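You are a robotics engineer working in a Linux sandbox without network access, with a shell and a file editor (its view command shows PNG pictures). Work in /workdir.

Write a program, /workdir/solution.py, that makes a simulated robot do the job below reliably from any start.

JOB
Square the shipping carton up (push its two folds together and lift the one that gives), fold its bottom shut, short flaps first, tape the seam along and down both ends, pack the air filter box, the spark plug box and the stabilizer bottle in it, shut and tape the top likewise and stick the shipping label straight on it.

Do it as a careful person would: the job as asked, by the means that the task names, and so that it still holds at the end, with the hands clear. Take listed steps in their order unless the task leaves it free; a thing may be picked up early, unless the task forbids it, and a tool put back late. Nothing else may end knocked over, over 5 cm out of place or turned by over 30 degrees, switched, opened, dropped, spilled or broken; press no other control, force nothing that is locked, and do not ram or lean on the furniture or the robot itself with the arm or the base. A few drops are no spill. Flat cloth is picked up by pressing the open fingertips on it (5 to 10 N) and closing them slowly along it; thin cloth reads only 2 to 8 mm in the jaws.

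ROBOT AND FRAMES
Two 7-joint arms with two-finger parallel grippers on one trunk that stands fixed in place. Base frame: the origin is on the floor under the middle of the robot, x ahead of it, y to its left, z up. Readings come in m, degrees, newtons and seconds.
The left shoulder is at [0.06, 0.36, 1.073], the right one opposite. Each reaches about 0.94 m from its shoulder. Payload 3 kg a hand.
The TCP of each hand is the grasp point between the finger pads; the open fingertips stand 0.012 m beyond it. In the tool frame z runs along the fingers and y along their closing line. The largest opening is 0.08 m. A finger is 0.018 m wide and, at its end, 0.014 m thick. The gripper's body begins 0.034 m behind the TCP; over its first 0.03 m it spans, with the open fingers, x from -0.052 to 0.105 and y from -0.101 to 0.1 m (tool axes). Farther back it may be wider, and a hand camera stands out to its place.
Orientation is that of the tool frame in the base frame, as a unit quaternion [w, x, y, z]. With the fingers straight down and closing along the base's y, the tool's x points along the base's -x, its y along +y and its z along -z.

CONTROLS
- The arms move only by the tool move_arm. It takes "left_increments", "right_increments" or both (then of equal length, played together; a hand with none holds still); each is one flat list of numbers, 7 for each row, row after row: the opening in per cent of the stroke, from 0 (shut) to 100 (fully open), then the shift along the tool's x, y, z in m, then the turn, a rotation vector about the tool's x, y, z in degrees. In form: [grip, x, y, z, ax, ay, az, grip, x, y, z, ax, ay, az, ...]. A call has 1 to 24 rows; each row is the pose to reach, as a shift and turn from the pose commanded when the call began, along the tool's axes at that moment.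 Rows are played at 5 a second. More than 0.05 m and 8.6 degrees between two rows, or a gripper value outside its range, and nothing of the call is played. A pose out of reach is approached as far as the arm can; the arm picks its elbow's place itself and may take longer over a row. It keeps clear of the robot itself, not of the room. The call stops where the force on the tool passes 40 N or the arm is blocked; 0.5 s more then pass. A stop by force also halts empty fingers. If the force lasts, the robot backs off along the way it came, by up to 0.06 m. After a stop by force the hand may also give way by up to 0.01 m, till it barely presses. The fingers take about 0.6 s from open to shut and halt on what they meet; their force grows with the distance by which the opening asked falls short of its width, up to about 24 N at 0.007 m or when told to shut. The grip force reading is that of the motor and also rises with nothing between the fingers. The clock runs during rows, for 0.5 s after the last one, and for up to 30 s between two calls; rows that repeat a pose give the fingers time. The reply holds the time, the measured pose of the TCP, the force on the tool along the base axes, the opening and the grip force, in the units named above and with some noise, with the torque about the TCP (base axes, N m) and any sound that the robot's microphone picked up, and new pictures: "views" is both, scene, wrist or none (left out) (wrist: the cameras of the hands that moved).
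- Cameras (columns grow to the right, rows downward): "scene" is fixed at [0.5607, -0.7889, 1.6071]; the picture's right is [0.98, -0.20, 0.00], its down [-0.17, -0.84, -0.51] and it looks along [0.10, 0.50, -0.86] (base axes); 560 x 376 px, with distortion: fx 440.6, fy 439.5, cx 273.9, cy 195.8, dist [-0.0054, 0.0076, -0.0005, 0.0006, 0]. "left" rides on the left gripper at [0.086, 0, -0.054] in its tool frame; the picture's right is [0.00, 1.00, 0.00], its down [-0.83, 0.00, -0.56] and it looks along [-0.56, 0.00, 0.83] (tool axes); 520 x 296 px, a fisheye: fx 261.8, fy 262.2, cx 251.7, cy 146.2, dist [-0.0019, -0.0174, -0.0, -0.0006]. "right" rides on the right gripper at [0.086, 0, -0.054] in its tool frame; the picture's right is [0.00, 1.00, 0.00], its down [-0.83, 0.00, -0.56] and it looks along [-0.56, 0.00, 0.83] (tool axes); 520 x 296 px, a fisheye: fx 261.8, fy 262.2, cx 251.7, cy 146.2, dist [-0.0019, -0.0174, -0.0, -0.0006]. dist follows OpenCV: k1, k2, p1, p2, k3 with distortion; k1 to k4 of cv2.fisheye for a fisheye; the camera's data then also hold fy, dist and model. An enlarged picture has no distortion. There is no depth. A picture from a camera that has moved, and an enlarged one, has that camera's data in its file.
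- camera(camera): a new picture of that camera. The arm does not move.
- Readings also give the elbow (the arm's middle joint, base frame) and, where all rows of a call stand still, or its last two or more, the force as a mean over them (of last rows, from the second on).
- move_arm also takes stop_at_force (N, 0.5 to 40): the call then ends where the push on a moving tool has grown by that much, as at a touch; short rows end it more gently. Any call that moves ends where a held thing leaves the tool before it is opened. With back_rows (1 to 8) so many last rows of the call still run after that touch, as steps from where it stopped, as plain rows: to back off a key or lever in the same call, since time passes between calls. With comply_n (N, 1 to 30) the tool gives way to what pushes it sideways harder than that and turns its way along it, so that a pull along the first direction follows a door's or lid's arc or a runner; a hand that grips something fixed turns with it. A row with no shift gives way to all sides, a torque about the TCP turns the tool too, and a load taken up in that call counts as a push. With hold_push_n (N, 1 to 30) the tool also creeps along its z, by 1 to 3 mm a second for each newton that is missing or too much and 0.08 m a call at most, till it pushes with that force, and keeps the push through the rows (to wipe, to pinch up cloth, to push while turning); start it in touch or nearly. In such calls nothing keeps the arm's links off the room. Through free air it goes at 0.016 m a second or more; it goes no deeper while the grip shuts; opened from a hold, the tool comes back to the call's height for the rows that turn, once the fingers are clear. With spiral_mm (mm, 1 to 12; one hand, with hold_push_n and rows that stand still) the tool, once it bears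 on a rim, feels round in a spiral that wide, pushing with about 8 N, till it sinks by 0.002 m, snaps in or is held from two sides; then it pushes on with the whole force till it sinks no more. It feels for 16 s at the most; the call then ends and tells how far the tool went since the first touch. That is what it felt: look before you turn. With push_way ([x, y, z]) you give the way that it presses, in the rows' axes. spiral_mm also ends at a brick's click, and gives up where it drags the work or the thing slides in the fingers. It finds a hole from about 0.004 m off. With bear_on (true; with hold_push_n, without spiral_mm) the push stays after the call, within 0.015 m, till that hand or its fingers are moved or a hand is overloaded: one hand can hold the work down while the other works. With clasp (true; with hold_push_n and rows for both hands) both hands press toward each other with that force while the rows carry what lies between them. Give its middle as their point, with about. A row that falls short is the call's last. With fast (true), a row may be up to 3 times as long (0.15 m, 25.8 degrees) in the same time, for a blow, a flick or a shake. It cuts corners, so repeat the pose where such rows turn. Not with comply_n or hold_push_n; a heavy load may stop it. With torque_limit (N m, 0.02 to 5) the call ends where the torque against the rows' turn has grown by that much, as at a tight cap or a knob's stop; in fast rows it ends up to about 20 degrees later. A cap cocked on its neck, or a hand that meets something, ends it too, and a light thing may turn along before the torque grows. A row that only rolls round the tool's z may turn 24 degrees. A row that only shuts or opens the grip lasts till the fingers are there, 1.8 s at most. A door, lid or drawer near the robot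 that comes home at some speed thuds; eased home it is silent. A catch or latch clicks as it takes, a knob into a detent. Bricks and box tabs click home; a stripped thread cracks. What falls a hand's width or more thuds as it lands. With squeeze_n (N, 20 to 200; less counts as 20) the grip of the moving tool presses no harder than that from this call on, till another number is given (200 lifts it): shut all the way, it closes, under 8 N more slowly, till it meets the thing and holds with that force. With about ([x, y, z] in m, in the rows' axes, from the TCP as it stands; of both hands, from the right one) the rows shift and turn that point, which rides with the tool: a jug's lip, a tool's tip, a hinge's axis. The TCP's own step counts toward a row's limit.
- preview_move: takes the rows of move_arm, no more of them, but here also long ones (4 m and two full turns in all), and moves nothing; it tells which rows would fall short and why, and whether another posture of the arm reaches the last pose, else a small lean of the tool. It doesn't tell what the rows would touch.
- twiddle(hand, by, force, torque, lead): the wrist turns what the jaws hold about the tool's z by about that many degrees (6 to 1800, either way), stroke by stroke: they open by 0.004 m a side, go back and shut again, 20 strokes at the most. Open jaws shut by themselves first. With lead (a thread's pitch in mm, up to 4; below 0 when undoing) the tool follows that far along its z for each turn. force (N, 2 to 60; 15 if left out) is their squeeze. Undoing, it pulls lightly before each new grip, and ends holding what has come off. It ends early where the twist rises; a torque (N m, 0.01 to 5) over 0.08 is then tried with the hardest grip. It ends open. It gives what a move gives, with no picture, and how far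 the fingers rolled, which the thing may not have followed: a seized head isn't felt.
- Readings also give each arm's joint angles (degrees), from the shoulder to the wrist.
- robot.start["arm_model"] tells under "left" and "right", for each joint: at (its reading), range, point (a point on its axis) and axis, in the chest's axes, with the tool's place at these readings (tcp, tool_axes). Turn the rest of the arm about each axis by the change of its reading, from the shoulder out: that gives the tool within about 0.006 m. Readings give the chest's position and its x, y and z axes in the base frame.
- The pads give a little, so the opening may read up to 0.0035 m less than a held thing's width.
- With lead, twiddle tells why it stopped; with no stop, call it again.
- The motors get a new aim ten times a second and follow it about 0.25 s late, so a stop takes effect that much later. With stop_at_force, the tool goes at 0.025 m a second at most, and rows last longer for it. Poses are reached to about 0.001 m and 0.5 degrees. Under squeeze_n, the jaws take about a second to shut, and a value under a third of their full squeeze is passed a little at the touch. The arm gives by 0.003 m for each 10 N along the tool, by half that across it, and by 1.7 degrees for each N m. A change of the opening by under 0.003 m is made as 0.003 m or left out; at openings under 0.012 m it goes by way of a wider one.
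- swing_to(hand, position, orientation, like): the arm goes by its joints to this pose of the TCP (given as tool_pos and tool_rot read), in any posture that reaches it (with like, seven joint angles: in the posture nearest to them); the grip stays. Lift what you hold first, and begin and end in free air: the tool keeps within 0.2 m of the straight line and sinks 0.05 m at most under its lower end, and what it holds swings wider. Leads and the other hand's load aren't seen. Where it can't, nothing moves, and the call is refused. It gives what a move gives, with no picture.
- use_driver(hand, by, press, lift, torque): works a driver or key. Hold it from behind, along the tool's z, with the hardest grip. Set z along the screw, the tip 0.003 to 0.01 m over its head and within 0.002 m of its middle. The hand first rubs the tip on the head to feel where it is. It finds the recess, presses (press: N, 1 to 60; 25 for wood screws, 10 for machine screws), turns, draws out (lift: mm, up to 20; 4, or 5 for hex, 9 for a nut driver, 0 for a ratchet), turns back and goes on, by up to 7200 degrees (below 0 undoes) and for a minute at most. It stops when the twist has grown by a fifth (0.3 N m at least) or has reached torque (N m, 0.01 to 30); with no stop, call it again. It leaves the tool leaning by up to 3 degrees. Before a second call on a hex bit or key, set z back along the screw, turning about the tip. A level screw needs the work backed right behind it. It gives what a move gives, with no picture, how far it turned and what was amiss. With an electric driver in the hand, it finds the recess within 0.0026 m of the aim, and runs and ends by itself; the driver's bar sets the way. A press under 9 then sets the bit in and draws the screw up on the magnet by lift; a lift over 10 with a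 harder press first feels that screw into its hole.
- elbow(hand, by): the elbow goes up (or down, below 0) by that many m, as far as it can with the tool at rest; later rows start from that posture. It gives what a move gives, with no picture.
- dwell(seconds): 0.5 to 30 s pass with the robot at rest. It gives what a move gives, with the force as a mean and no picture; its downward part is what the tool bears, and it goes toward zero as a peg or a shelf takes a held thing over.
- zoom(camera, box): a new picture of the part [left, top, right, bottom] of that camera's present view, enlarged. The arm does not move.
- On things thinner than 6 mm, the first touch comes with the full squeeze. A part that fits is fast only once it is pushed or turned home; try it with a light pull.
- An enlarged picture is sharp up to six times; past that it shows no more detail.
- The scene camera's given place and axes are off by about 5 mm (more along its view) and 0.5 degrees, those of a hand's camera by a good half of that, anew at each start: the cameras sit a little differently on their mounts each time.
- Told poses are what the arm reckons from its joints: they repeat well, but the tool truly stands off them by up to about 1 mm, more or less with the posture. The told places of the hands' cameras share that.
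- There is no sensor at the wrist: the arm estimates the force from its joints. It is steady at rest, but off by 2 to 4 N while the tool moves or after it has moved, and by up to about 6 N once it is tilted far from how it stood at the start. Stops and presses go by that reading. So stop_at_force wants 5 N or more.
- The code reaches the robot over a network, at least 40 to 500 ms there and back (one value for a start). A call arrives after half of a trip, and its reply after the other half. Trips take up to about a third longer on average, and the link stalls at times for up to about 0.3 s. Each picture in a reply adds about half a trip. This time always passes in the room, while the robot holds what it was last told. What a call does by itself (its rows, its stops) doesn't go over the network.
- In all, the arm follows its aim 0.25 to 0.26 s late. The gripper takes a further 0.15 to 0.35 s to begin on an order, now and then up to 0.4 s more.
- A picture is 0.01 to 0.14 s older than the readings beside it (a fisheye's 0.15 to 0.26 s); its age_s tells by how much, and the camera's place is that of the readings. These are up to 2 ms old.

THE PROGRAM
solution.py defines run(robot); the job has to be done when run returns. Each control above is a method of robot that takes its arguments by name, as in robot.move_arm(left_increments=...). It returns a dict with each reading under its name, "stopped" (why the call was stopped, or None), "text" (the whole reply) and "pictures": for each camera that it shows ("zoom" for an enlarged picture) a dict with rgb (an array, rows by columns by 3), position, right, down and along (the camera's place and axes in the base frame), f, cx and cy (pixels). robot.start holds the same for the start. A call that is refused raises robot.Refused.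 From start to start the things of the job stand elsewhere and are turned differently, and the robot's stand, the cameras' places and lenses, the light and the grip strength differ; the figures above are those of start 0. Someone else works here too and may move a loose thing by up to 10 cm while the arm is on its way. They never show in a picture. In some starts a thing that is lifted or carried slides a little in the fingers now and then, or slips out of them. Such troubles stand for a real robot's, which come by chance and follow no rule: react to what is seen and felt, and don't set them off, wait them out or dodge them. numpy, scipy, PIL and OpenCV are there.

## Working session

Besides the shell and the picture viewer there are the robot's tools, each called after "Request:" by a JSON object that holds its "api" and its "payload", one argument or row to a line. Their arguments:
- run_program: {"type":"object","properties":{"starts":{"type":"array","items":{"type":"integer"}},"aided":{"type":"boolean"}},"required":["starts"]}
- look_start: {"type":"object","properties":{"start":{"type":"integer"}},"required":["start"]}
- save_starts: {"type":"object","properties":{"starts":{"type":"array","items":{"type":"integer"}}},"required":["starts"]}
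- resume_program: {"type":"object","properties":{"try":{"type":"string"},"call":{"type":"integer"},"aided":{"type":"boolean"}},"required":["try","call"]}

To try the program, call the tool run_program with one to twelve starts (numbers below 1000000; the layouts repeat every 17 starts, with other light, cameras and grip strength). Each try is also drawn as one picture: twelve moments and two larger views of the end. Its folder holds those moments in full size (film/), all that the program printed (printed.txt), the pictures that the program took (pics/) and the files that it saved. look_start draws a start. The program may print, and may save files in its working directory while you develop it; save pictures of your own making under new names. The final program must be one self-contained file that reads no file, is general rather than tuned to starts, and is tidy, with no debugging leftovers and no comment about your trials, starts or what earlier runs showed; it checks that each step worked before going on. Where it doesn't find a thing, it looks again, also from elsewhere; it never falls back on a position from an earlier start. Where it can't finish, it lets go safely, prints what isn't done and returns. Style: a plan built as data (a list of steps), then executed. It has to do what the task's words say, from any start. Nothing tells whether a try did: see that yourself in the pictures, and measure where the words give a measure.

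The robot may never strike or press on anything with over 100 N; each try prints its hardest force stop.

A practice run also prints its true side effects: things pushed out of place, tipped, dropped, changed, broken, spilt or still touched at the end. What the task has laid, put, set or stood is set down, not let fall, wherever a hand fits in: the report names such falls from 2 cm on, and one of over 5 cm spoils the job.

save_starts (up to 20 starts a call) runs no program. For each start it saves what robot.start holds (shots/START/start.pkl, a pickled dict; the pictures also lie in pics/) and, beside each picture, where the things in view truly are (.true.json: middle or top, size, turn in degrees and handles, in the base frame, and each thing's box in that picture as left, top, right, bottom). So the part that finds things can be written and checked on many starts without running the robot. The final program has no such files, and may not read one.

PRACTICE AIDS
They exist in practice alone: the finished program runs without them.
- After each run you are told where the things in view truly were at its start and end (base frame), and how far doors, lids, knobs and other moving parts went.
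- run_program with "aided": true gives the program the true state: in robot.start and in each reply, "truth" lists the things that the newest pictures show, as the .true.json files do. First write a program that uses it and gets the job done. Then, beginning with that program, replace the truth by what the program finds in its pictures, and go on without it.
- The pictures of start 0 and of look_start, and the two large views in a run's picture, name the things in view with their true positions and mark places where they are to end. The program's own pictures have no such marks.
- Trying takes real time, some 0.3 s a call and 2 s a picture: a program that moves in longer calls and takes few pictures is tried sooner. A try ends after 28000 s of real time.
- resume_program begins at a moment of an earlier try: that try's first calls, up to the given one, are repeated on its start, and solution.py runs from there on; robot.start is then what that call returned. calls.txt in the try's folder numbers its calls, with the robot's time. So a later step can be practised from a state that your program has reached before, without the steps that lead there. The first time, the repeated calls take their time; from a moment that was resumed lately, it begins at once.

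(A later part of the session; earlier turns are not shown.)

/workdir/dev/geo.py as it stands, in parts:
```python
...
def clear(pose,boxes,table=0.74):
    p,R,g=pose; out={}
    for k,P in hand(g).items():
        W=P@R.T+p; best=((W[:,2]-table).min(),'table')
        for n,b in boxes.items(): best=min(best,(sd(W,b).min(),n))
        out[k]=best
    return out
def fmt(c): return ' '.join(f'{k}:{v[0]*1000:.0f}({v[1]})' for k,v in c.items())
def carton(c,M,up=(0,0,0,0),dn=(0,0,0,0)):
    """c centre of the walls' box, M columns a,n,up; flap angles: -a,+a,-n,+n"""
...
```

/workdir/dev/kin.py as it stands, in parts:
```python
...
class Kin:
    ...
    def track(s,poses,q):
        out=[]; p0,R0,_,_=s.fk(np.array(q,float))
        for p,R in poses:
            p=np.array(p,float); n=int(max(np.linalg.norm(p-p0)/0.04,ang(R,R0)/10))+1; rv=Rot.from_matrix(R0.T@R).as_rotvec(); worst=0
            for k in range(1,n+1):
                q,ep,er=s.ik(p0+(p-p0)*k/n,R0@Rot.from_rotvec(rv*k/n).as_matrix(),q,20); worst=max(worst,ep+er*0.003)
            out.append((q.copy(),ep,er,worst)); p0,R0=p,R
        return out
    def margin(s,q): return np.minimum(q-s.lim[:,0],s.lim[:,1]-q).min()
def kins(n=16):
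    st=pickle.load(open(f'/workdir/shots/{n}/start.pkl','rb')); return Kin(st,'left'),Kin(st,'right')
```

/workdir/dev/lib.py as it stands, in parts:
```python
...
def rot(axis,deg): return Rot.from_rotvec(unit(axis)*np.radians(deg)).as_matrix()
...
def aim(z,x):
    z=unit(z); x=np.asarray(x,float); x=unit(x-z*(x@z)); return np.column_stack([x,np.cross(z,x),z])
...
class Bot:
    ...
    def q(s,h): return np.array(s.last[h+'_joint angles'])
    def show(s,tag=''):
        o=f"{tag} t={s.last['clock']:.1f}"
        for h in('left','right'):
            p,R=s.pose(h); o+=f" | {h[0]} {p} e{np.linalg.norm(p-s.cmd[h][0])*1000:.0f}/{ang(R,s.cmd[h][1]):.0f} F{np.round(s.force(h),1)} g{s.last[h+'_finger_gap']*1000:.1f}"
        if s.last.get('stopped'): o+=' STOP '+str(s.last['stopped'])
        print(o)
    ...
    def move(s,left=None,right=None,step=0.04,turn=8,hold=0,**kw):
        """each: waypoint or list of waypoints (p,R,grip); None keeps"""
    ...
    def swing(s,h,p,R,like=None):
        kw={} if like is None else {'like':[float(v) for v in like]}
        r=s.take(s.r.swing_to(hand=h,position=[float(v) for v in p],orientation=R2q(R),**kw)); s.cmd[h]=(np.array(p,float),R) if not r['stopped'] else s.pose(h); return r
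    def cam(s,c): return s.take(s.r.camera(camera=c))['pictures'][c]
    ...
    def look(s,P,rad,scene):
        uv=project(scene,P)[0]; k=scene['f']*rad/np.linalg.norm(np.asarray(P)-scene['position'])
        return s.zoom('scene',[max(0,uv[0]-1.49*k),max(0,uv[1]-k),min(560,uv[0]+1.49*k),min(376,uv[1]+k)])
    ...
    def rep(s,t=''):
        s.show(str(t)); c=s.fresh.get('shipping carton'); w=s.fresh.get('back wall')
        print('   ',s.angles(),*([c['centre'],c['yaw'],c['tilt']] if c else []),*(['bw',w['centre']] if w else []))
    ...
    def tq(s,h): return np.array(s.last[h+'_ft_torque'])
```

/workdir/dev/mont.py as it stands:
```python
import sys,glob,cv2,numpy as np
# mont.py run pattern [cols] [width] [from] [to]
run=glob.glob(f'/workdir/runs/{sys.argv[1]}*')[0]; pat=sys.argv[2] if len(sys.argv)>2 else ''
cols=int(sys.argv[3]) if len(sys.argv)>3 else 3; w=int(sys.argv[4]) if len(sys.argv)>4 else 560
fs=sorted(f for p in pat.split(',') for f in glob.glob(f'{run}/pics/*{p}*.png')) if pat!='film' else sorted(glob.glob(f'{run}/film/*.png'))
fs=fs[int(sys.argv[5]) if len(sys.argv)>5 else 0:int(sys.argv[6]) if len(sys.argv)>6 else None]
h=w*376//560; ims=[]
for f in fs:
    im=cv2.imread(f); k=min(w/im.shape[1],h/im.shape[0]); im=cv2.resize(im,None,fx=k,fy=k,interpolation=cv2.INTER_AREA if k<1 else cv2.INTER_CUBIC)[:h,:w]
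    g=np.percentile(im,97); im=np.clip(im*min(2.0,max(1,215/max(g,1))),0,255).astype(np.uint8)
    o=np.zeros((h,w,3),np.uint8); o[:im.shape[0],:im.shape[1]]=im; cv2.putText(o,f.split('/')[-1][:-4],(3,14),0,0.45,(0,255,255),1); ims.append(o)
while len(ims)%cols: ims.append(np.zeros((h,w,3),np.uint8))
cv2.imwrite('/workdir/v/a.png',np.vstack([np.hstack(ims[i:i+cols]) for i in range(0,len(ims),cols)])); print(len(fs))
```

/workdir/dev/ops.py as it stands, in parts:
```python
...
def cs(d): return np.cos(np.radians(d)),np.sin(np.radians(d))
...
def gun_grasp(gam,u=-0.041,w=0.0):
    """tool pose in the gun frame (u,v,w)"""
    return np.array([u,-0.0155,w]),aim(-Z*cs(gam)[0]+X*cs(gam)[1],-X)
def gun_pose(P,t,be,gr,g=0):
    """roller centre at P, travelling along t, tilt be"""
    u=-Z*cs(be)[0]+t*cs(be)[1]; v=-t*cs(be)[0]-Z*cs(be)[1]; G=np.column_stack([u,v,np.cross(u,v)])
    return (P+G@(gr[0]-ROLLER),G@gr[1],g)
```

Request:
{"api": "run_program", "payload": {
  "starts": [16],
  "aided": true
}}

```text
start 16: the program ran to its end; ended at 78 s after 41 calls; force stops 0; side effects: none; picture: runs/031_start16/film.png
truly, at the start (base frame, m): shipping carton middle [0.71, -0.23, 0.742], turned -90.0 degrees; air filter box middle [0.631, 0.077, 0.756], turned -9.0 degrees; shipping carton inside top [0.665, -0.23, 0.818], turned -90.0 degrees; spark plug box middle [0.626, -0.032, 0.753], turned -31.0 degrees; stabilizer bottle middle [0.76, 0.157, 0.779], turned -172.0 degrees; shipping label middle [0.85, 0.025, 0.815], turned -90.0 degrees; shipping carton back bottom flap middle [0.621, -0.38, 0.751], turned to 0.0 degrees (shut 90.0, open 0.0); shipping carton right bottom flap middle [0.625, -0.415, 0.744], turned to -0.0 degrees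 (shut 90.0, open 0.0); shipping carton front bottom flap middle [0.621, -0.23, 0.742], turned to 0.0 degrees (shut 90.0, open 0.0); shipping carton left bottom flap middle [0.625, -0.195, 0.748], turned to 0.0 degrees (shut 90.0, open 0.0); shipping carton back wall middle [0.71, -0.38, 0.751], turned to 178.0 degrees (shut 90.0, open 0.0); shipping carton right wall middle [0.71, -0.415, 0.744], turned to 2.0 degrees (shut 90.0, open 0.0); pawl block middle [0.69, 0.515, 0.748], turned -90.0 degrees; label feeder middle [0.876, 0.025, 0.777], turned -90.0 degrees; shipping carton left wall middle [0.71, -0.195, 0.748], turned to 2.0 degrees (shut 90.0, open 0.0); scrap tray middle [0.83, 0.485, 0.755], turned -90.0 degrees
truly, at the end (base frame, m): shipping carton middle [0.71, -0.23, 0.742], turned -90.0 degrees; air filter box middle [0.631, 0.077, 0.756], turned -9.0 degrees; shipping carton inside top [0.665, -0.23, 0.818], turned -90.0 degrees; spark plug box middle [0.626, -0.032, 0.753], turned -31.0 degrees; stabilizer bottle middle [0.76, 0.157, 0.779], turned -172.0 degrees; shipping label middle [0.85, 0.025, 0.815], turned -90.0 degrees; shipping carton left bottom flap middle [0.625, -0.195, 0.748], turned to 0.0 degrees (shut 90.0, open 0.0); shipping carton front bottom flap middle [0.621, -0.23, 0.742], turned to 0.0 degrees (shut 90.0, open 0.0); shipping carton left wall middle [0.71, -0.195, 0.748], turned to 2.0 degrees (shut 90.0, open 0.0); shipping carton back bottom flap middle [0.621, -0.38, 0.751], turned to 0.0 degrees (shut 90.0, open 0.0); shipping carton right bottom flap middle [0.625, -0.415, 0.744], turned to -0.0 degrees (shut 90.0, open 0.0); shipping carton back wall middle [0.71, -0.38, 0.751], turned to 178.0 degrees (shut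 90.0, open 0.0); shipping carton left top flap middle [0.795, -0.195, 0.748], turned to 0.0 degrees (shut 90.0, open 0.0); shipping carton right wall middle [0.71, -0.415, 0.744], turned to 2.0 degrees (shut 90.0, open 0.0); shipping carton front top flap middle [0.799, -0.23, 0.742], turned to 0.0 degrees (shut 90.0, open 0.0); pawl block middle [0.69, 0.515, 0.748], turned -90.0 degrees
truly, parts that move: shipping carton back bottom flap turns from 90 (shut) to 0 (open) degrees: 0 at the start, 0 to 0 on the way, 0 at the end; shipping carton right bottom flap turns from 90 (shut) to 0 (open) degrees: -0 at the start, -0 to -0 on the way, -0 at the end; shipping carton front bottom flap turns from 90 (shut) to 0 (open) degrees: 0 at the start, 0 to 0 on the way, 0 at the end; shipping carton left bottom flap turns from 90 (shut) to 0 (open) degrees: 0 at the start, 0 to 0 on the way, 0 at the end; shipping carton back wall turns from 90 (shut) to 0 (open) degrees: 178 at the start, 178 to 178 on the way, 178 at the end; shipping carton right wall turns from 90 (shut) to 0 (open) degrees: 2 at the start, 2 to 2 on the way, 2 at the end; shipping carton left wall turns from 90 (shut) to 0 (open) degrees: 2 at the start, 2 to 2 on the way, 2 at the end; shipping carton back top flap turns from 90 (shut) to 0 (open) degrees: 0 at the start, 0 to 0 on the way, 0 at the end

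   [ -81.3   92.5   80.3  107.9 -136.6    8.5 -132.4] 2 0 [0.188, -0.6588, 1.0459] 45.1
   [ -81.7   83.6   83.7  111.3 -137.2   11.3 -127.4] 2 0 [0.187, -0.6599, 1.099] 46.2
   [ -75.5   80.6   89.7  132.5 -159.6   41.7 -116.4] 1 0 [0.218, -0.641, 1.1242] 48.6
   [ -36.8   49.    78.2  135.3 -154.7   75.5 -112.1] 1 1 [0.3079, -0.4441, 1.2679] 50.6
   [  -9.9   45.2   54.   129.9 -154.    84.1 -110.7] 2 1 [0.3261, -0.3392, 1.2611] 52.0
   [ -32.7   32.    66.6  134.5 -153.8   60.5  -81.9] 2 0 [0.265, -0.4021, 1.324] 53.5
  resync right [ 0.0414  0.1184 -0.0508] 56.7 clock: 56.3
0.85 -45 0
  resync right [-0.26    0.1516  0.0016] 56.4 clock: 58.0
  resync right [-0.2241  0.131   0.0421] 89.4 clock: 59.3
   [ -60.4   32.4   66.9  109.8 -163.6  -32.7 -141.8] 263 89 [0.2229, -0.4928, 1.3231] 59.3
  resync right [-0.1946  0.1104 -0.0129] 77.7 clock: 60.4
   [ -61.    39.    67.7  106.3 -164.9  -33.  -138.1] 224 78 [0.2349, -0.5179, 1.2988] 60.4
   [ -73.3   99.    84.7  115.6 -155.6   -2.4 -144.8] 1 1 [0.228, -0.634, 1.016] 62.7
  resync right [ 0.1347 -0.1354  0.0429] 29.0 clock: 63.7
   [ -74.5   98.7   84.9  121.1 -163.6    2.  -142.4] 196 29 [0.2219, -0.638, 1.0178] 63.7
  resync right [ 0.149  -0.1501  0.133 ] 42.3 clock: 64.6
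   [ -74.6   98.4   84.4  122.3 -164.6    2.7 -143. ] 250 42 [0.222, -0.639, 1.0189] 64.6
  resync right [ 0.0934 -0.0946  0.0638] 11.5 clock: 65.6
   [ -74.9   98.2   84.2  123.7 -164.7    4.  -143.9] 147 12 [0.2199, -0.6391, 1.019] 65.6
  resync right [ 0.0807  0.1032 -0.0422] 88.6 clock: 67.5
0.92 -45 0
  resync right [-0.2223  0.1379 -0.0589] 88.5 clock: 68.4
  resync right [-0.199   0.1249 -0.0086] 59.7 clock: 69.5
   [ -67.7   60.5   76.8  105.5 -163.4  -32.8 -136.8] 235 60 [0.242, -0.5929, 1.2119] 69.5
  resync right [-0.1624  0.0986 -0.0552] 47.5 clock: 70.6
   [ -67.3   64.6   77.5  101.5 -163.5  -32.4 -131.9] 198 47 [0.2471, -0.5991, 1.1929] 70.6
   [ -72.9   88.1   89.2  116.1 -148.1   -2.4 -140.6] 0 0 [0.2319, -0.6379, 1.0819] 72.1
  resync right [ 0.0596 -0.0614  0.0206] 13.2 clock: 73.6
   [ -75.1   99.    89.7  137.6 -164.3   18.2 -154.7] 88 13 [0.2201, -0.64, 1.0229] 73.6
  resync right [ 0.0772 -0.0776  0.1094] 26.5 clock: 74.5
   [ -74.9   98.9   89.   138.1 -164.1   18.5 -156.8] 155 26 [0.221, -0.6401, 1.023] 74.5
  resync right [ 0.0229 -0.0246  0.0378] 3.7 clock: 75.4
   [ -75.    98.7   88.5  138.9 -164.    19.3 -156.4] 51 4 [0.221, -0.6401, 1.023] 75.4
  resync right [ 0.0286  0.1349 -0.0103] 73.2 clock: 77.5
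```

```bash
cd /workdir; head -30 runs/031_start16/printed.txt
```

```text
0.92 -90 20
   [ -93.    53.5   86.6  125.6 -153.3   22.1  -73.2] 1 0 [0.1289, -0.621, 1.2569] 11.5
   [ -95.9   42.6   92.2  124.6 -143.2   19.3  -76.5] 1 0 [0.1199, -0.579, 1.3081] 12.6
   [ -76.9   22.    95.1  127.4 -126.6   39.   -82.6] 1 0 [0.1651, -0.4498, 1.3689] 14.3
   [ -11.4   37.4   62.4  109.1 -121.8   80.3 -116.3] 1 0 [0.292, -0.3318, 1.301] 16.1
   [   2.8   48.7   51.   103.5 -129.7   89.7 -123.1] 1 0 [0.3281, -0.2831, 1.242] 17.4
   [ -21.    35.9   65.3  115.8 -124.1   72.1  -99.3] 1 0 [0.286, -0.3669, 1.309] 19.2
  resync right [ 0.0654  0.1158 -0.0225] 59.6 clock: 22.5
0.85 -90 20
  resync right [-0.1109  0.2009  0.0299] 58.9 clock: 23.4
   [ -93.6   87.1   84.1  129.5 -156.    35.5 -102. ] 0 0 [0.122, -0.6809, 1.0811] 27.3
   [ -92.8   76.    89.7  130.9 -149.1   37.4 -100.7] 1 0 [0.127, -0.6701, 1.149] 28.4
   [ -68.    64.    91.4  134.1 -146.6   66.6 -100.1] 1 0 [0.2419, -0.5919, 1.213] 30.9
   [ -17.2   59.2   72.   111.4 -140.9   94.3 -119.2] 1 0 [0.3551, -0.369, 1.213] 32.9
   [  -1.3   63.6   56.5  102.  -142.8   97.5 -124.4] 3 1 [0.3649, -0.298, 1.1729] 34.2
   [ -24.6   57.1   71.2  117.1 -141.1   85.9 -102.4] 1 1 [0.3469, -0.4062, 1.222] 36.5
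  resync right [ 0.0612  0.1088 -0.0451] 55.4 clock: 40.5
0.85 -70 15
  resync right [-0.1754  0.1834  0.0072] 55.3 clock: 41.4
   [ -81.3   92.5   80.3  107.9 -136.6    8.5 -132.4] 2 0 [0.188, -0.6588, 1.0459] 45.1
   [ -81.7   83.6   83.7  111.3 -137.2   11.3 -127.4] 2 0 [0.187, -0.6599, 1.099] 46.2
   [ -75.5   80.6   89.7  132.5 -159.6   41.7 -116.4] 1 0 [0.218, -0.641, 1.1242] 48.6
   [ -36.8   49.    78.2  135.3 -154.7   75.5 -112.1] 1 1 [0.3079, -0.4441, 1.2679] 50.6
   [  -9.9   45.2   54.   129.9 -154.    84.1 -110.7] 2 1 [0.3261, -0.3392, 1.2611] 52.0
   [ -32.7   32.    66.6  134.5 -153.8   60.5  -81.9] 2 0 [0.265, -0.4021, 1.324] 53.5
  resync right [ 0.0414  0.1184 -0.0508] 56.7 clock: 56.3
0.85 -45 0
  resync right [-0.26    0.1516  0.0016] 56.4 clock: 58.0
  resync right [-0.2241  0.131   0.0421] 89.4 clock: 59.3
   [ -60.4   32.4   66.9  109.8 -163.6  -32.7 -141.8] 263 89 [0.2229, -0.4928, 1.3231] 59.3
```

```bash
cd /workdir
cat >> dev/ops.py <<'E'
def straddle(c,a,s,th,lam,half,press=0.0):
    t=-a; R=aim(-(Z*cs(lam)[0]+t*cs(lam)[1]),t); ct,st=cs(th)
    z=0.0505+((0.075-half)*ct+0.0033)/st-press
    return (c+s*t+z*Z-R@np.array([0.009,0,0.0123]),R,half/0.0004)
E
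cat > /tmp/t.py <<'E'
import sys; sys.path.insert(0,'/workdir/dev')
from ops import *
from kin import *
from geo import *
KL,KR=kins(14)
a=rot(Z,-92)@X; c=np.array([0.6545,-0.2555,0.866]); M=np.column_stack([a,np.cross(Z,a),Z])
for lam in(20,25,30,35):
    W=[straddle(c,a,0.0,th,lam,h) for th,h in[(30,.04),(40,.04),(60,.03),(90,.018)]]
    tr=KL.track([(w[0],w[1]) for w in W],KL.q0); print(lam,[ (round(t[1]*1000),round(KL.margin(t[0]))) for t in tr],tr[-1][0].round())
    print(fmt(clear(W[1],carton(c,M,up=(88,88,40,40)))),'|',fmt(clear(W[3],carton(c,M,up=(88,88,90,90)))))
E
python /tmp/t.py
cat > solution.py <<'E'
import sys,time; sys.path.insert(0,'/workdir/dev')
from ops import *
def run(robot):
    b=Bot(robot); b.grip={'left':20,'right':20}
    a=rot(Z,-92)@X; n=np.cross(Z,a); t=-a; c=np.array([0.6545,-0.2555,0.866])
    G=rot(Z,1); g0=np.array([0.797,-0.508,0.769]); gr=gun_grasp(20,w=0.004)
    P,R=g0+G@gr[0],G@gr[1]
    b.move(left=(b.cmd['left'][0]+[0,0.06,0.08],),right=(b.cmd['right'][0]+[0,-0.08,0.05],None,70))
    r=b.swing('right',P+0.15*Z,R); b.show('swing'); print(b.q('right'))
    b.move(right=(P,R,70),hold=1); b.move(right=(P,R,0),hold=4); b.show('grip')
    b.move(right=(P+0.03*Z,R,0),step=0.01,hold=1,views='wrist'); b.show('lift'); print(b.fresh.get('red tape gun'))
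    b.move(right=(P+[-0.1,-0.03,0.36],R,0),hold=1)
    W=[straddle(c,a,0.0,th,30,h,p) for th,h,p in[(25,.04,0),(40,.04,0),(50,.036,0),(60,.03,0),(75,.022,0),(90,.018,0),(90,.018,0.004)]]
    b.swing('left',W[0][0]+0.05*Z,W[0][1]); b.show('swing'); print(b.q('left'))
    b.move(left=W[0],hold=2)
    b.move(left=W[1:4],step=0.006,hold=1,views='wrist'); b.rep('60')
    b.move(left=W[4:],step=0.004,hold=2,views='wrist'); b.rep('90')
    top=c+(0.0505+0.0033)*Z
    w=gun_pose(top-0.20*t+0.04*Z,t,5,gr)
    b.swing('right',w[0],w[1],like=[-93,53,87,126,-153,22,-73]); b.show('swing'); print(b.q('right'))
    b.move(right=gun_pose(top-0.15*t-0.045*Z,t,5,gr),step=0.02,hold=2,views='both'); b.rep('ready'); print(b.fresh.get('red tape gun'))
E
```

```text
20 [(12, 16), (10, 16), (8, 16), (6, 17)] [ 39.  75.  16.  23.  -0.  69. -50.]
tip:-0(U3) finger:17(U3) body:28(U2) box:50(U2) cam:19(U2) wrist:90(U2) | tip:-0(U2) finger:17(U2) body:41(U2) box:64(U2) cam:26(U2) wrist:102(U2)
25 [(1, 22), (0, 28), (0, 31), (0, 31)] [ 33.  68.  25.  39.  -4.  58. -51.]
tip:-0(U3) finger:17(U3) body:26(U2) box:51(U2) cam:14(U2) wrist:84(U2) | tip:-0(U2) finger:17(U2) body:39(U2) box:65(U2) cam:17(U2) wrist:95(U2)
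30 [(0, 38), (0, 37), (0, 36), (0, 35)] [ 29.  64.  28.  50.  -1.  50. -54.]
tip:-0(U3) finger:16(U3) body:23(U2) box:52(U2) cam:13(U2) wrist:76(U2) | tip:-0(U2) finger:16(U2) body:37(U2) box:66(U2) cam:8(U2) wrist:87(U2)
35 [(0, 41), (0, 40), (0, 39), (0, 37)] [ 26.  62.  30.  56.   3.  44. -58.]
tip:-0(U2) finger:16(U3) body:20(U3) box:52(U3) cam:13(U2) wrist:68(U2) | tip:-0(U2) finger:15(U2) body:34(U2) box:66(U2) cam:-1(U3) wrist:78(U2)
```

Request:
{"api": "resume_program", "payload": {
  "try": "030_start14",
  "call": 68,
  "aided": true
}}

```text
start 14: the program ran to its end; ended at 198 s after 12 calls; force stops 0; side effects: pk carton back bottom is still touched; pk carton front bottom is still touched; pk gun is still touched; picture: runs/032_start14/film.png
truly, at the start (base frame, m): shipping carton middle [0.665, -0.193, 0.742], turned -93.0 degrees; air filter box middle [0.626, 0.103, 0.756], turned 55.0 degrees; shipping carton inside top [0.62, -0.191, 0.818], turned -93.0 degrees; spark plug box middle [0.751, 0.049, 0.753], turned 20.0 degrees; stabilizer bottle middle [0.834, 0.151, 0.779], turned 73.0 degrees; shipping label middle [0.865, 0.033, 0.815], turned -108.0 degrees; shipping carton back bottom flap middle [0.568, -0.338, 0.751], turned to 0.0 degrees (shut 90.0, open 0.0); shipping carton front bottom flap middle [0.576, -0.189, 0.742], turned to 0.0 degrees (shut 90.0, open 0.0); shipping carton left bottom flap middle [0.581, -0.154, 0.748], turned to 0.0 degrees (shut 90.0, open 0.0); shipping carton back wall middle [0.657, -0.343, 0.751], turned to 178.0 degrees (shut 90.0, open 0.0); shipping carton right bottom flap middle [0.571, -0.374, 0.744], turned to -0.0 degrees (shut 90.0, open 0.0); shipping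 carton left wall middle [0.666, -0.158, 0.748], turned to 2.0 degrees (shut 90.0, open 0.0); shipping carton right wall middle [0.655, -0.378, 0.744], turned to 2.0 degrees (shut 90.0, open 0.0); shipping carton back top flap middle [0.746, -0.347, 0.751], turned to 0.0 degrees (shut 90.0, open 0.0); shipping carton front top flap middle [0.753, -0.198, 0.742], turned to 0.0 degrees (shut 90.0, open 0.0); shipping carton left top flap middle [0.751, -0.162, 0.748], turned to 0.0 degrees (shut 90.0, open 0.0)
truly, at the end (base frame, m): shipping carton middle [0.583, -0.248, 0.866], turned -90.0 degrees; air filter box middle [0.626, 0.103, 0.756], turned 55.0 degrees; shipping carton inside top [0.659, -0.247, 0.911], turned -90.0 degrees; shipping label middle [0.865, 0.033, 0.815], turned -108.0 degrees; shipping carton front bottom flap middle [0.621, -0.247, 0.919], turned to 87.7 degrees (shut 90.0, open 0.0); shipping carton back bottom flap middle [0.698, -0.247, 0.919], turned to 87.9 degrees (shut 90.0, open 0.0); shipping carton right bottom flap middle [0.66, -0.321, 0.914], turned to 89.6 degrees (shut 90.0, open 0.0); red tape gun middle [0.646, -0.471, 1.011], turned 88.0 degrees; shipping carton left bottom flap middle [0.659, -0.174, 0.914], turned to 89.6 degrees (shut 90.0, open 0.0); shipping carton right wall middle [0.66, -0.359, 0.866], turned to 89.7 degrees (shut 90.0, open 0.0); shipping carton front top flap middle [0.583, -0.248, 0.778], turned to 1.2 degrees (shut 90.0, open 0.0); shipping carton right top flap middle [0.66, -0.359, 0.782], turned to -0.0 degrees (shut 90.0, open 0.0); shipping carton left top flap middle [0.659, -0.135, 0.782], turned to 0.0 degrees (shut 90.0, open 0.0); label feeder middle [0.889, 0.025, 0.777], turned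 -108.0 degrees
truly, parts that move: shipping carton back bottom flap turns from 90 (shut) to 0 (open) degrees: 0 at the start, 0 to 87.9 on the way, 87.9 at the end; shipping carton front bottom flap turns from 90 (shut) to 0 (open) degrees: 0 at the start, 0 to 87.7 on the way, 87.7 at the end; shipping carton left bottom flap turns from 90 (shut) to 0 (open) degrees: 0 at the start, 0 to 89.6 on the way, 89.6 at the end; shipping carton back wall turns from 90 (shut) to 0 (open) degrees: 178 at the start, 90.3 to 178 on the way, 90.3 at the end; shipping carton right bottom flap turns from 90 (shut) to 0 (open) degrees: -0 at the start, -0 to 89.6 on the way, 89.6 at the end; shipping carton left wall turns from 90 (shut) to 0 (open) degrees: 2 at the start, 2 to 89.5 on the way, 89.5 at the end; shipping carton right wall turns from 90 (shut) to 0 (open) degrees: 2 at the start, 2 to 89.7 on the way, 89.7 at the end; shipping carton back top flap turns from 90 (shut) to 0 (open) degrees: 0 at the start, 0 to 1.9 on the way, 1.1 at the end
swing t=171.3 | l [ 0.6201 -0.0435  1.0428] e1/0 F[1.1 2.4 1.2] g16.3 | r [ 0.7562 -0.5236  0.923 ] e1/0 F[ 1.   1.5 -0.8] g55.8
[  5.7  33.1 -20.9 102.3  31.4  30.  -36.5]
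grip t=175.0 | l [ 0.6201 -0.0436  1.0429] e1/0 F[0.5 2.6 1.4] g16.3 | r [ 0.7558 -0.5247  0.773 ] e1/0 F[0.2 0.3 1.8] g22.1
lift t=176.5 | l [ 0.6202 -0.0437  1.0428] e1/0 F[0.5 2.9 1.4] g16.3 | r [ 0.7565 -0.5244  0.8027] e0/0 F[ 1.1  1.4 -3.9] g22.1
{'name': 'red tape gun', 'centre': [0.797, -0.506, 0.799], 'size': [0.307, 0.125, 0.058], 'yaw': 1.0, 'tilt': 0, 'foot_top_z': [0.77, 0.828], 'handles': [[0.704, -0.525, 0.799]]}
swing t=182.2 | l [ 0.6551 -0.2565  1.0651] e1/0 F[ 1.5  1.2 -0.1] g16.3 | r [ 0.6562 -0.5544  1.1333] e0/0 F[ 0.9  1.2 -4.1] g22.1
[ 36.7  64.2  17.2  27.1   7.5  70.  -51.8]
60 t=187.1 | l [ 0.6546 -0.2572  0.965 ] e4/0 F[0.5 0.6 6.6] g59.4 | r [ 0.6561 -0.5544  1.1333] e0/0 F[ 0.9  1.4 -4. ] g22.1
    bbf=59 btf=2 bw=90 fbf=53 ftf=0 lbf=88 rbf=88 rtf=-0 rw=90 [0.583, -0.247, 0.866] -90.0 90 bw [0.737, -0.247, 0.866]
90 t=189.8 | l [ 0.6562 -0.2569  0.9378] e7/0 F[ 1.2  2.4 10.1] g35.2 | r [ 0.6561 -0.5544  1.1334] e0/0 F[ 0.8  1.4 -4. ] g22.1
    bbf=86 btf=2 fbf=86 lbf=89 rbf=90 rtf=-0 rw=90
swing t=195.8 | l [ 0.6557 -0.2573  0.9361] e5/0 F[0.  0.9 7.3] g35.5 | r [ 0.6418 -0.5084  1.1406] e1/0 F[ 2.2  2.  -3.7] g22.1
[-109.2   47.1   94.8  124.7 -138.9    9.9  -82.9]
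ready t=197.7 | l [ 0.6557 -0.2573  0.9361] e5/0 F[0.  1.7 7.5] g35.7 | r [ 0.6436 -0.4584  1.0546] e0/0 F[ 2.   1.3 -1.8] g22.1
    bbf=88 fbf=88 ftf=1 lbf=90 ltf=0 rbf=90 rtf=-0 rw=90 [0.583, -0.248, 0.866] -90.0 90
{'name': 'red tape gun', 'centre': [0.646, -0.471, 1.011], 'size': [0.307, 0.125, 0.058], 'yaw': 88.0, 'tilt': 90, 'foot_top_z': [0.853, 1.17], 'handles': [[0.647, -0.463, 1.106]]}
```

View /workdir/runs/032_start14/film.png

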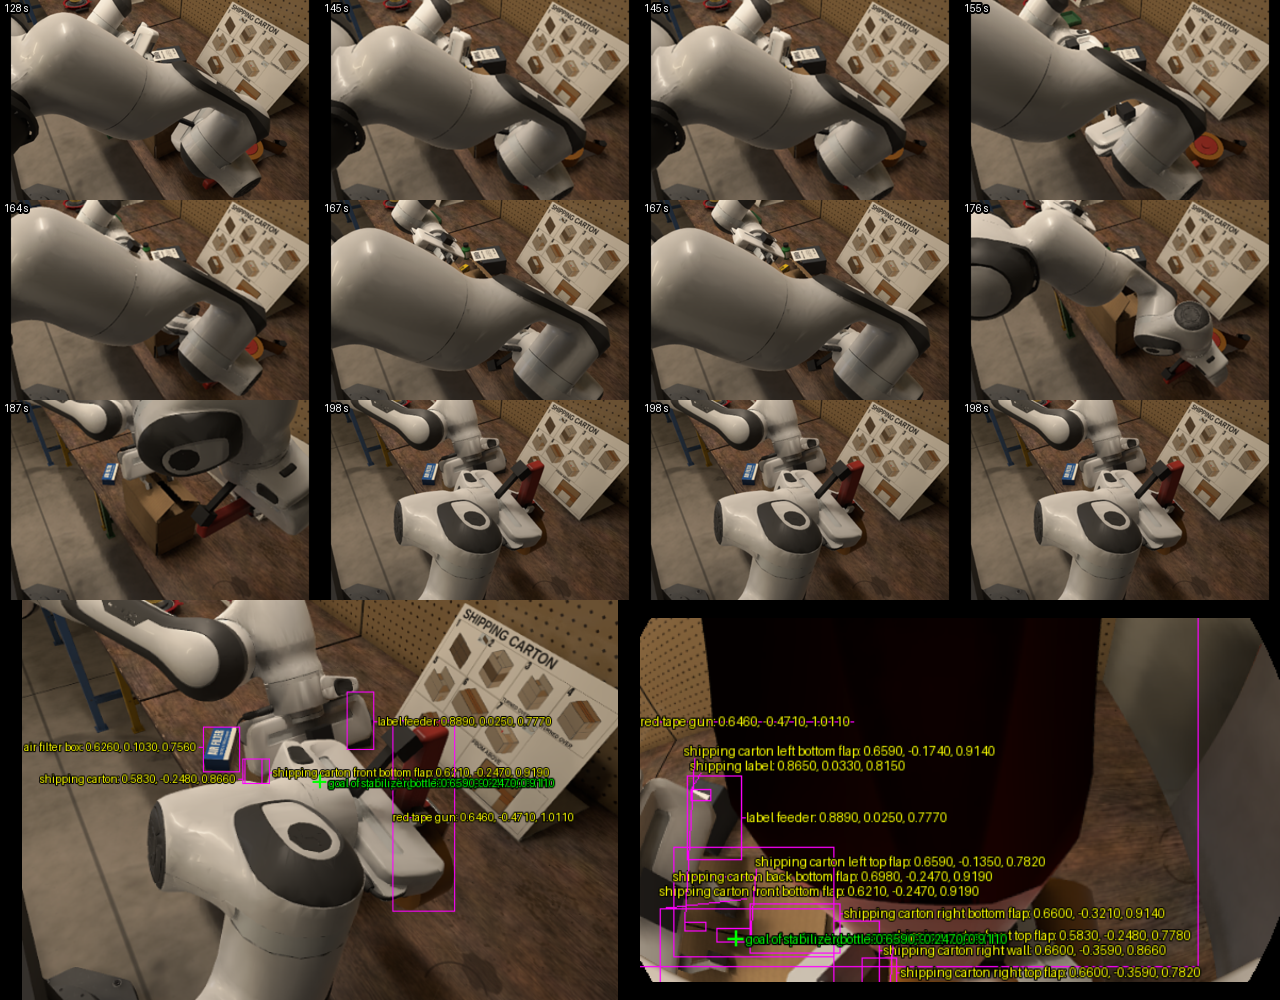

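```bash
cd /workdir; tail -2 runs/032_start14/calls.txt; ls runs/032_start14/pics | grep png | tail -5; python dev/mont.py 032 "scene,right,left" 3 560 -3
```

```text
79 195.8 s swing_to
80 197.7 s move_arm
104_right.png
109_left.png
111_left.png
113_right.png
113_scene.png
3
```

View /workdir/v/a.png

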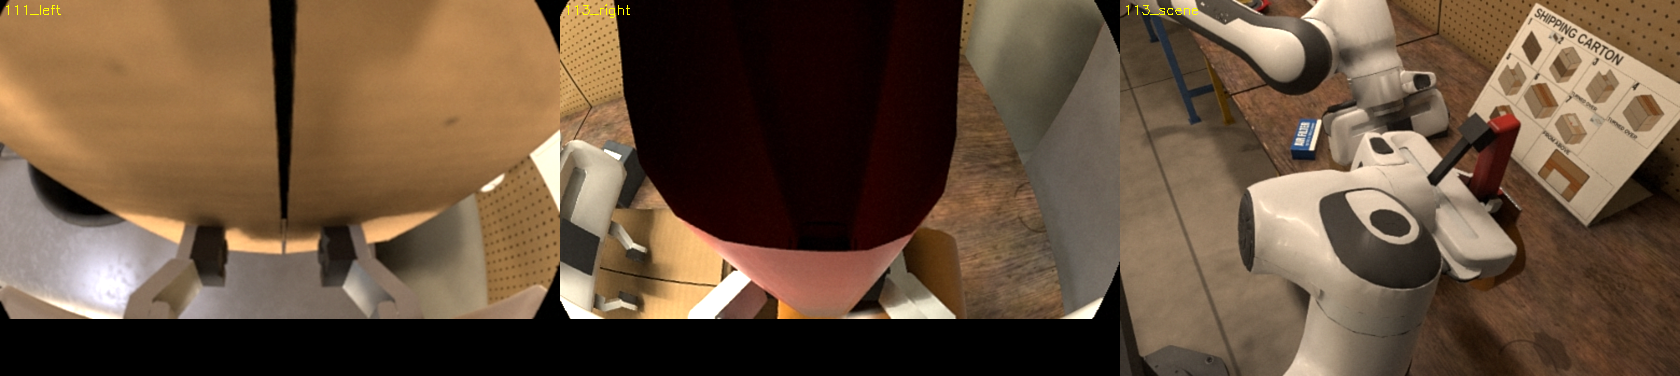

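```bash
cd /workdir
cat > solution.py <<'E'
import sys,time; sys.path.insert(0,'/workdir/dev')
from ops import *
def run(robot):
    b=Bot(robot); b.grip={'left':45,'right':0}
    b.cmd['left']=straddle(np.array([0.6545,-0.2555,0.866]),rot(Z,-92)@X,0.0,90,30,.018,0.004)[:2]
    a=-Y; n=X; t=Y; c=np.array([0.6615,-0.247,0.866]); gr=gun_grasp(20,w=0.004)
    top=c+(0.0505+0.0033)*Z
    g=lambda s,h,be: gun_pose(top+s*t+h*Z,t,be,gr)
    b.move(right=g(-0.135,-0.045,5),step=0.01,hold=2); b.show('near')
    for s in(-0.127,-0.124,-0.121,-0.118):
        b.move(right=g(s,-0.045,5),step=0.003,hold=2); b.show(s); print('    tq',b.tq('right'))
    b.cam('right'); b.rep('on')
    for h in(-0.03,-0.015,0.0):
        b.move(right=g(-0.120,h,5),step=0.004,hold=2); b.show(h)
    b.move(right=[g(-0.1133-0.008*cs(f)[0],0.008*cs(f)[1],5) for f in(20,45,70,90)],step=0.004,hold=2); b.show('over')
    b.move(right=g(-0.07,0.008,0),step=0.004,hold=2,views='both'); b.rep('top')
    b.move(right=g(-0.07,0.05,0),step=0.004,hold=2,views='both'); b.rep('up')
    b.cam('left')
E
```

```text
(no output)
```

Request:
{"api": "resume_program", "payload": {
  "try": "032_start14",
  "call": 80,
  "aided": true
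}}

```text
start 14: the program ran to its end; ended at 219 s after 13 calls; force stops 0; side effects: pk carton back bottom is still touched; pk carton front bottom is still touched; pk gun is still touched; picture: runs/033_start14/film.png
truly, at the start (base frame, m): shipping carton middle [0.665, -0.193, 0.742], turned -93.0 degrees; air filter box middle [0.626, 0.103, 0.756], turned 55.0 degrees; shipping carton inside top [0.62, -0.191, 0.818], turned -93.0 degrees; spark plug box middle [0.751, 0.049, 0.753], turned 20.0 degrees; stabilizer bottle middle [0.834, 0.151, 0.779], turned 73.0 degrees; shipping label middle [0.865, 0.033, 0.815], turned -108.0 degrees; shipping carton back bottom flap middle [0.568, -0.338, 0.751], turned to 0.0 degrees (shut 90.0, open 0.0); shipping carton front bottom flap middle [0.576, -0.189, 0.742], turned to 0.0 degrees (shut 90.0, open 0.0); shipping carton left bottom flap middle [0.581, -0.154, 0.748], turned to 0.0 degrees (shut 90.0, open 0.0); shipping carton back wall middle [0.657, -0.343, 0.751], turned to 178.0 degrees (shut 90.0, open 0.0); shipping carton right bottom flap middle [0.571, -0.374, 0.744], turned to -0.0 degrees (shut 90.0, open 0.0); shipping carton left wall middle [0.666, -0.158, 0.748], turned to 2.0 degrees (shut 90.0, open 0.0); shipping carton right wall middle [0.655, -0.378, 0.744], turned to 2.0 degrees (shut 90.0, open 0.0); shipping carton back top flap middle [0.746, -0.347, 0.751], turned to 0.0 degrees (shut 90.0, open 0.0); shipping carton front top flap middle [0.753, -0.198, 0.742], turned to 0.0 degrees (shut 90.0, open 0.0); shipping carton left top flap middle [0.751, -0.162, 0.748], turned to 0.0 degrees (shut 90.0, open 0.0)
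truly, at the end (base frame, m): shipping carton middle [0.582, -0.247, 0.866], turned -90.0 degrees; shipping carton inside top [0.659, -0.246, 0.911], turned -90.0 degrees; stabilizer bottle middle [0.834, 0.151, 0.779], turned 73.0 degrees; shipping label middle [0.865, 0.033, 0.815], turned -108.0 degrees; shipping carton front bottom flap middle [0.62, -0.246, 0.917], turned to 90.1 degrees (shut 90.0, open 0.0); shipping carton back bottom flap middle [0.698, -0.245, 0.917], turned to 89.9 degrees (shut 90.0, open 0.0); shipping carton right bottom flap middle [0.659, -0.319, 0.913], turned to 89.8 degrees (shut 90.0, open 0.0); red tape gun middle [0.658, -0.371, 1.109], turned 175.0 degrees; shipping carton left bottom flap middle [0.659, -0.172, 0.913], turned to 89.8 degrees (shut 90.0, open 0.0); shipping carton back wall middle [0.736, -0.245, 0.866], turned to 89.7 degrees (shut 90.0, open 0.0); shipping carton right wall middle [0.66, -0.357, 0.866], turned to 90.3 degrees (shut 90.0, open 0.0); shipping carton front top flap middle [0.583, -0.247, 0.778], turned to 1.5 degrees (shut 90.0, open 0.0); shipping carton right top flap middle [0.66, -0.357, 0.782], turned to -0.0 degrees (shut 90.0, open 0.0); label feeder middle [0.889, 0.025, 0.777], turned -108.0 degrees
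truly, parts that move: shipping carton back bottom flap turns from 90 (shut) to 0 (open) degrees: 0 at the start, 0 to 90.3 on the way, 89.9 at the end; shipping carton front bottom flap turns from 90 (shut) to 0 (open) degrees: 0 at the start, 0 to 90.3 on the way, 90.1 at the end; shipping carton left bottom flap turns from 90 (shut) to 0 (open) degrees: 0 at the start, 0 to 90 on the way, 89.8 at the end; shipping carton back wall turns from 90 (shut) to 0 (open) degrees: 178 at the start, 89.7 to 178 on the way, 89.7 at the end; shipping carton right bottom flap turns from 90 (shut) to 0 (open) degrees: -0 at the start, -0 to 90 on the way, 89.8 at the end; shipping carton left wall turns from 90 (shut) to 0 (open) degrees: 2 at the start, 2 to 90.3 on the way, 90.3 at the end; shipping carton right wall turns from 90 (shut) to 0 (open) degrees: 2 at the start, 2 to 90.3 on the way, 90.3 at the end; shipping carton back top flap turns from 90 (shut) to 0 (open) degrees: 0 at the start, 0 to 0 on the way, 0 at the end
near t=199.2 | l [ 0.6553 -0.2572  0.9341] e3/0 F[0.3 2.8 6.9] g36.2 | r [ 0.6574 -0.4357  1.0553] e1/0 F[ 1.5  0.8 -3.5] g22.1
-0.127 t=200.7 | l [ 0.6553 -0.2572  0.9341] e3/0 F[0.5 2.8 6.8] g36.2 | r [ 0.6572 -0.4274  1.055 ] e0/0 F[ 2.1  1.7 -3.5] g22.1
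    tq [ 0.08  0.04 -0.06]
-0.124 t=201.9 | l [ 0.6553 -0.2572  0.9341] e3/0 F[0.4 3.  6.9] g36.2 | r [ 0.6574 -0.4247  1.0557] e1/0 F[ 1.7  1.7 -3.2] g22.1
    tq [ 0.15  0.01 -0.06]
-0.121 t=203.1 | l [ 0.6553 -0.2572  0.9341] e3/0 F[0.3 3.  6.9] g36.2 | r [ 0.657  -0.4216  1.0554] e1/0 F[ 1.3  0.4 -3.1] g22.1
    tq [0.   0.   0.15]
-0.118 t=204.2 | l [ 0.6553 -0.257   0.9341] e3/0 F[0.  3.6 7. ] g36.2 | r [ 0.658  -0.4194  1.0553] e1/1 F[ 1.2 -1.9 -2.6] g22.1
    tq [-0.28  0.07  0.17]
on t=204.2 | l [ 0.6553 -0.257   0.9341] e3/0 F[0.  3.6 7. ] g36.2 | r [ 0.658  -0.4194  1.0553] e1/1 F[ 1.2 -1.9 -2.6] g22.1
    bbf=90 bw=90 fbf=90 ftf=2 lbf=90 ltf=0 lw=90 rbf=90 rtf=-0 rw=90 [0.582, -0.247, 0.866] -90.0 90 bw [0.736, -0.247, 0.866]
-0.03 t=206.1 | l [ 0.6554 -0.257   0.9341] e3/0 F[0.2 3.5 7. ] g36.2 | r [ 0.6575 -0.4204  1.0701] e0/1 F[ 0.6  0.6 -3. ] g22.1
-0.015 t=207.8 | l [ 0.6554 -0.257   0.9341] e3/0 F[0.2 3.5 7. ] g36.2 | r [ 0.6572 -0.4211  1.0853] e1/1 F[ 0.7  0.5 -3.9] g22.1
0.0 t=209.6 | l [ 0.6554 -0.257   0.9341] e3/0 F[0.3 3.4 6.9] g36.2 | r [ 0.6577 -0.4205  1.1004] e1/0 F[ 1.3  1.2 -3.2] g22.1
over t=211.4 | l [ 0.6554 -0.257   0.9341] e3/0 F[0.3 3.5 6.9] g36.2 | r [ 0.6575 -0.4141  1.1077] e0/1 F[ 1.8  0.8 -2.6] g22.1
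top t=215.4 | l [ 0.6558 -0.2563  0.9337] e3/0 F[-0.4  5.9  6.1] g36.2 | r [ 0.6583 -0.3576  1.114 ] e4/3 F[ 2.9 -5.8  3.7] g24.9
    bbf=90 bw=90 fbf=90 ftf=2 lbf=90 lw=90 rbf=90 rtf=-0 rw=90 [0.582, -0.246, 0.866] -90.0 90 bw [0.736, -0.244, 0.866]
up t=218.6 | l [ 0.656  -0.2567  0.934 ] e3/0 F[0.2 4.6 6.5] g36.2 | r [ 0.6576 -0.3541  1.1542] e1/0 F[ 1.6  0.9 -3.7] g22.1
    bbf=90 bw=90 fbf=90 ftf=2 lbf=90 lw=90 rbf=90 rtf=-0 rw=90 [0.582, -0.247, 0.866] -90.0 90 bw [0.736, -0.245, 0.866]
```

```bash
cd /workdir; tail -3 runs/033_start14/calls.txt; python dev/mont.py 033 "right,left" 2 700 -4
```

```text
91 215.4 s move_arm
92 218.6 s move_arm
93 218.7 s camera
4
```

View /workdir/v/a.png

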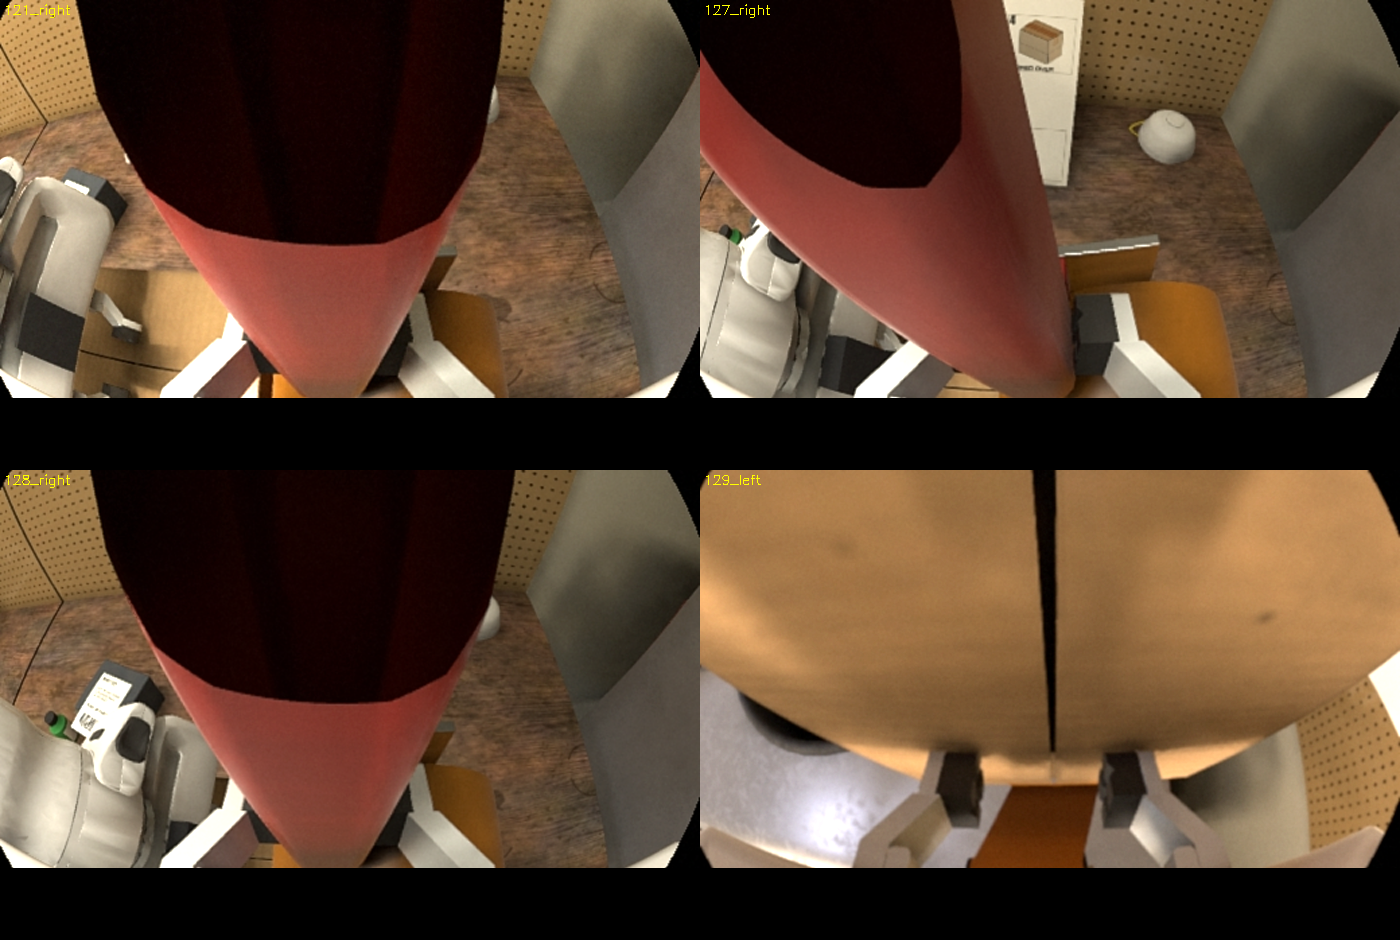

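```bash
cd /workdir; cat > solution.py <<'E'
import sys,time; sys.path.insert(0,'/workdir/dev')
from ops import *
def run(robot):
    b=Bot(robot); b.grip={'left':45,'right':0}
    b.cmd['left']=straddle(np.array([0.6545,-0.2555,0.866]),rot(Z,-92)@X,0.0,90,30,.018,0.004)[:2]
    a=-Y; n=X; t=Y; c=np.array([0.6615,-0.247,0.866]); gr=gun_grasp(20,w=0.004)
    top=c+(0.0505+0.0033)*Z
    g=lambda s,h,be: gun_pose(top+s*t+h*Z,t,be,gr)
    b.move(right=g(-0.10,0.12,0),step=0.01,hold=2,views='both'); b.rep('up'); b.cam('left')
    b.move(right=g(-0.30,0.10,0),step=0.01,hold=2,views='both'); b.rep('back'); b.cam('left')
    b.look(top-0.1*t,0.08,b.cam('scene'))
E
```

```text
(no output)
```

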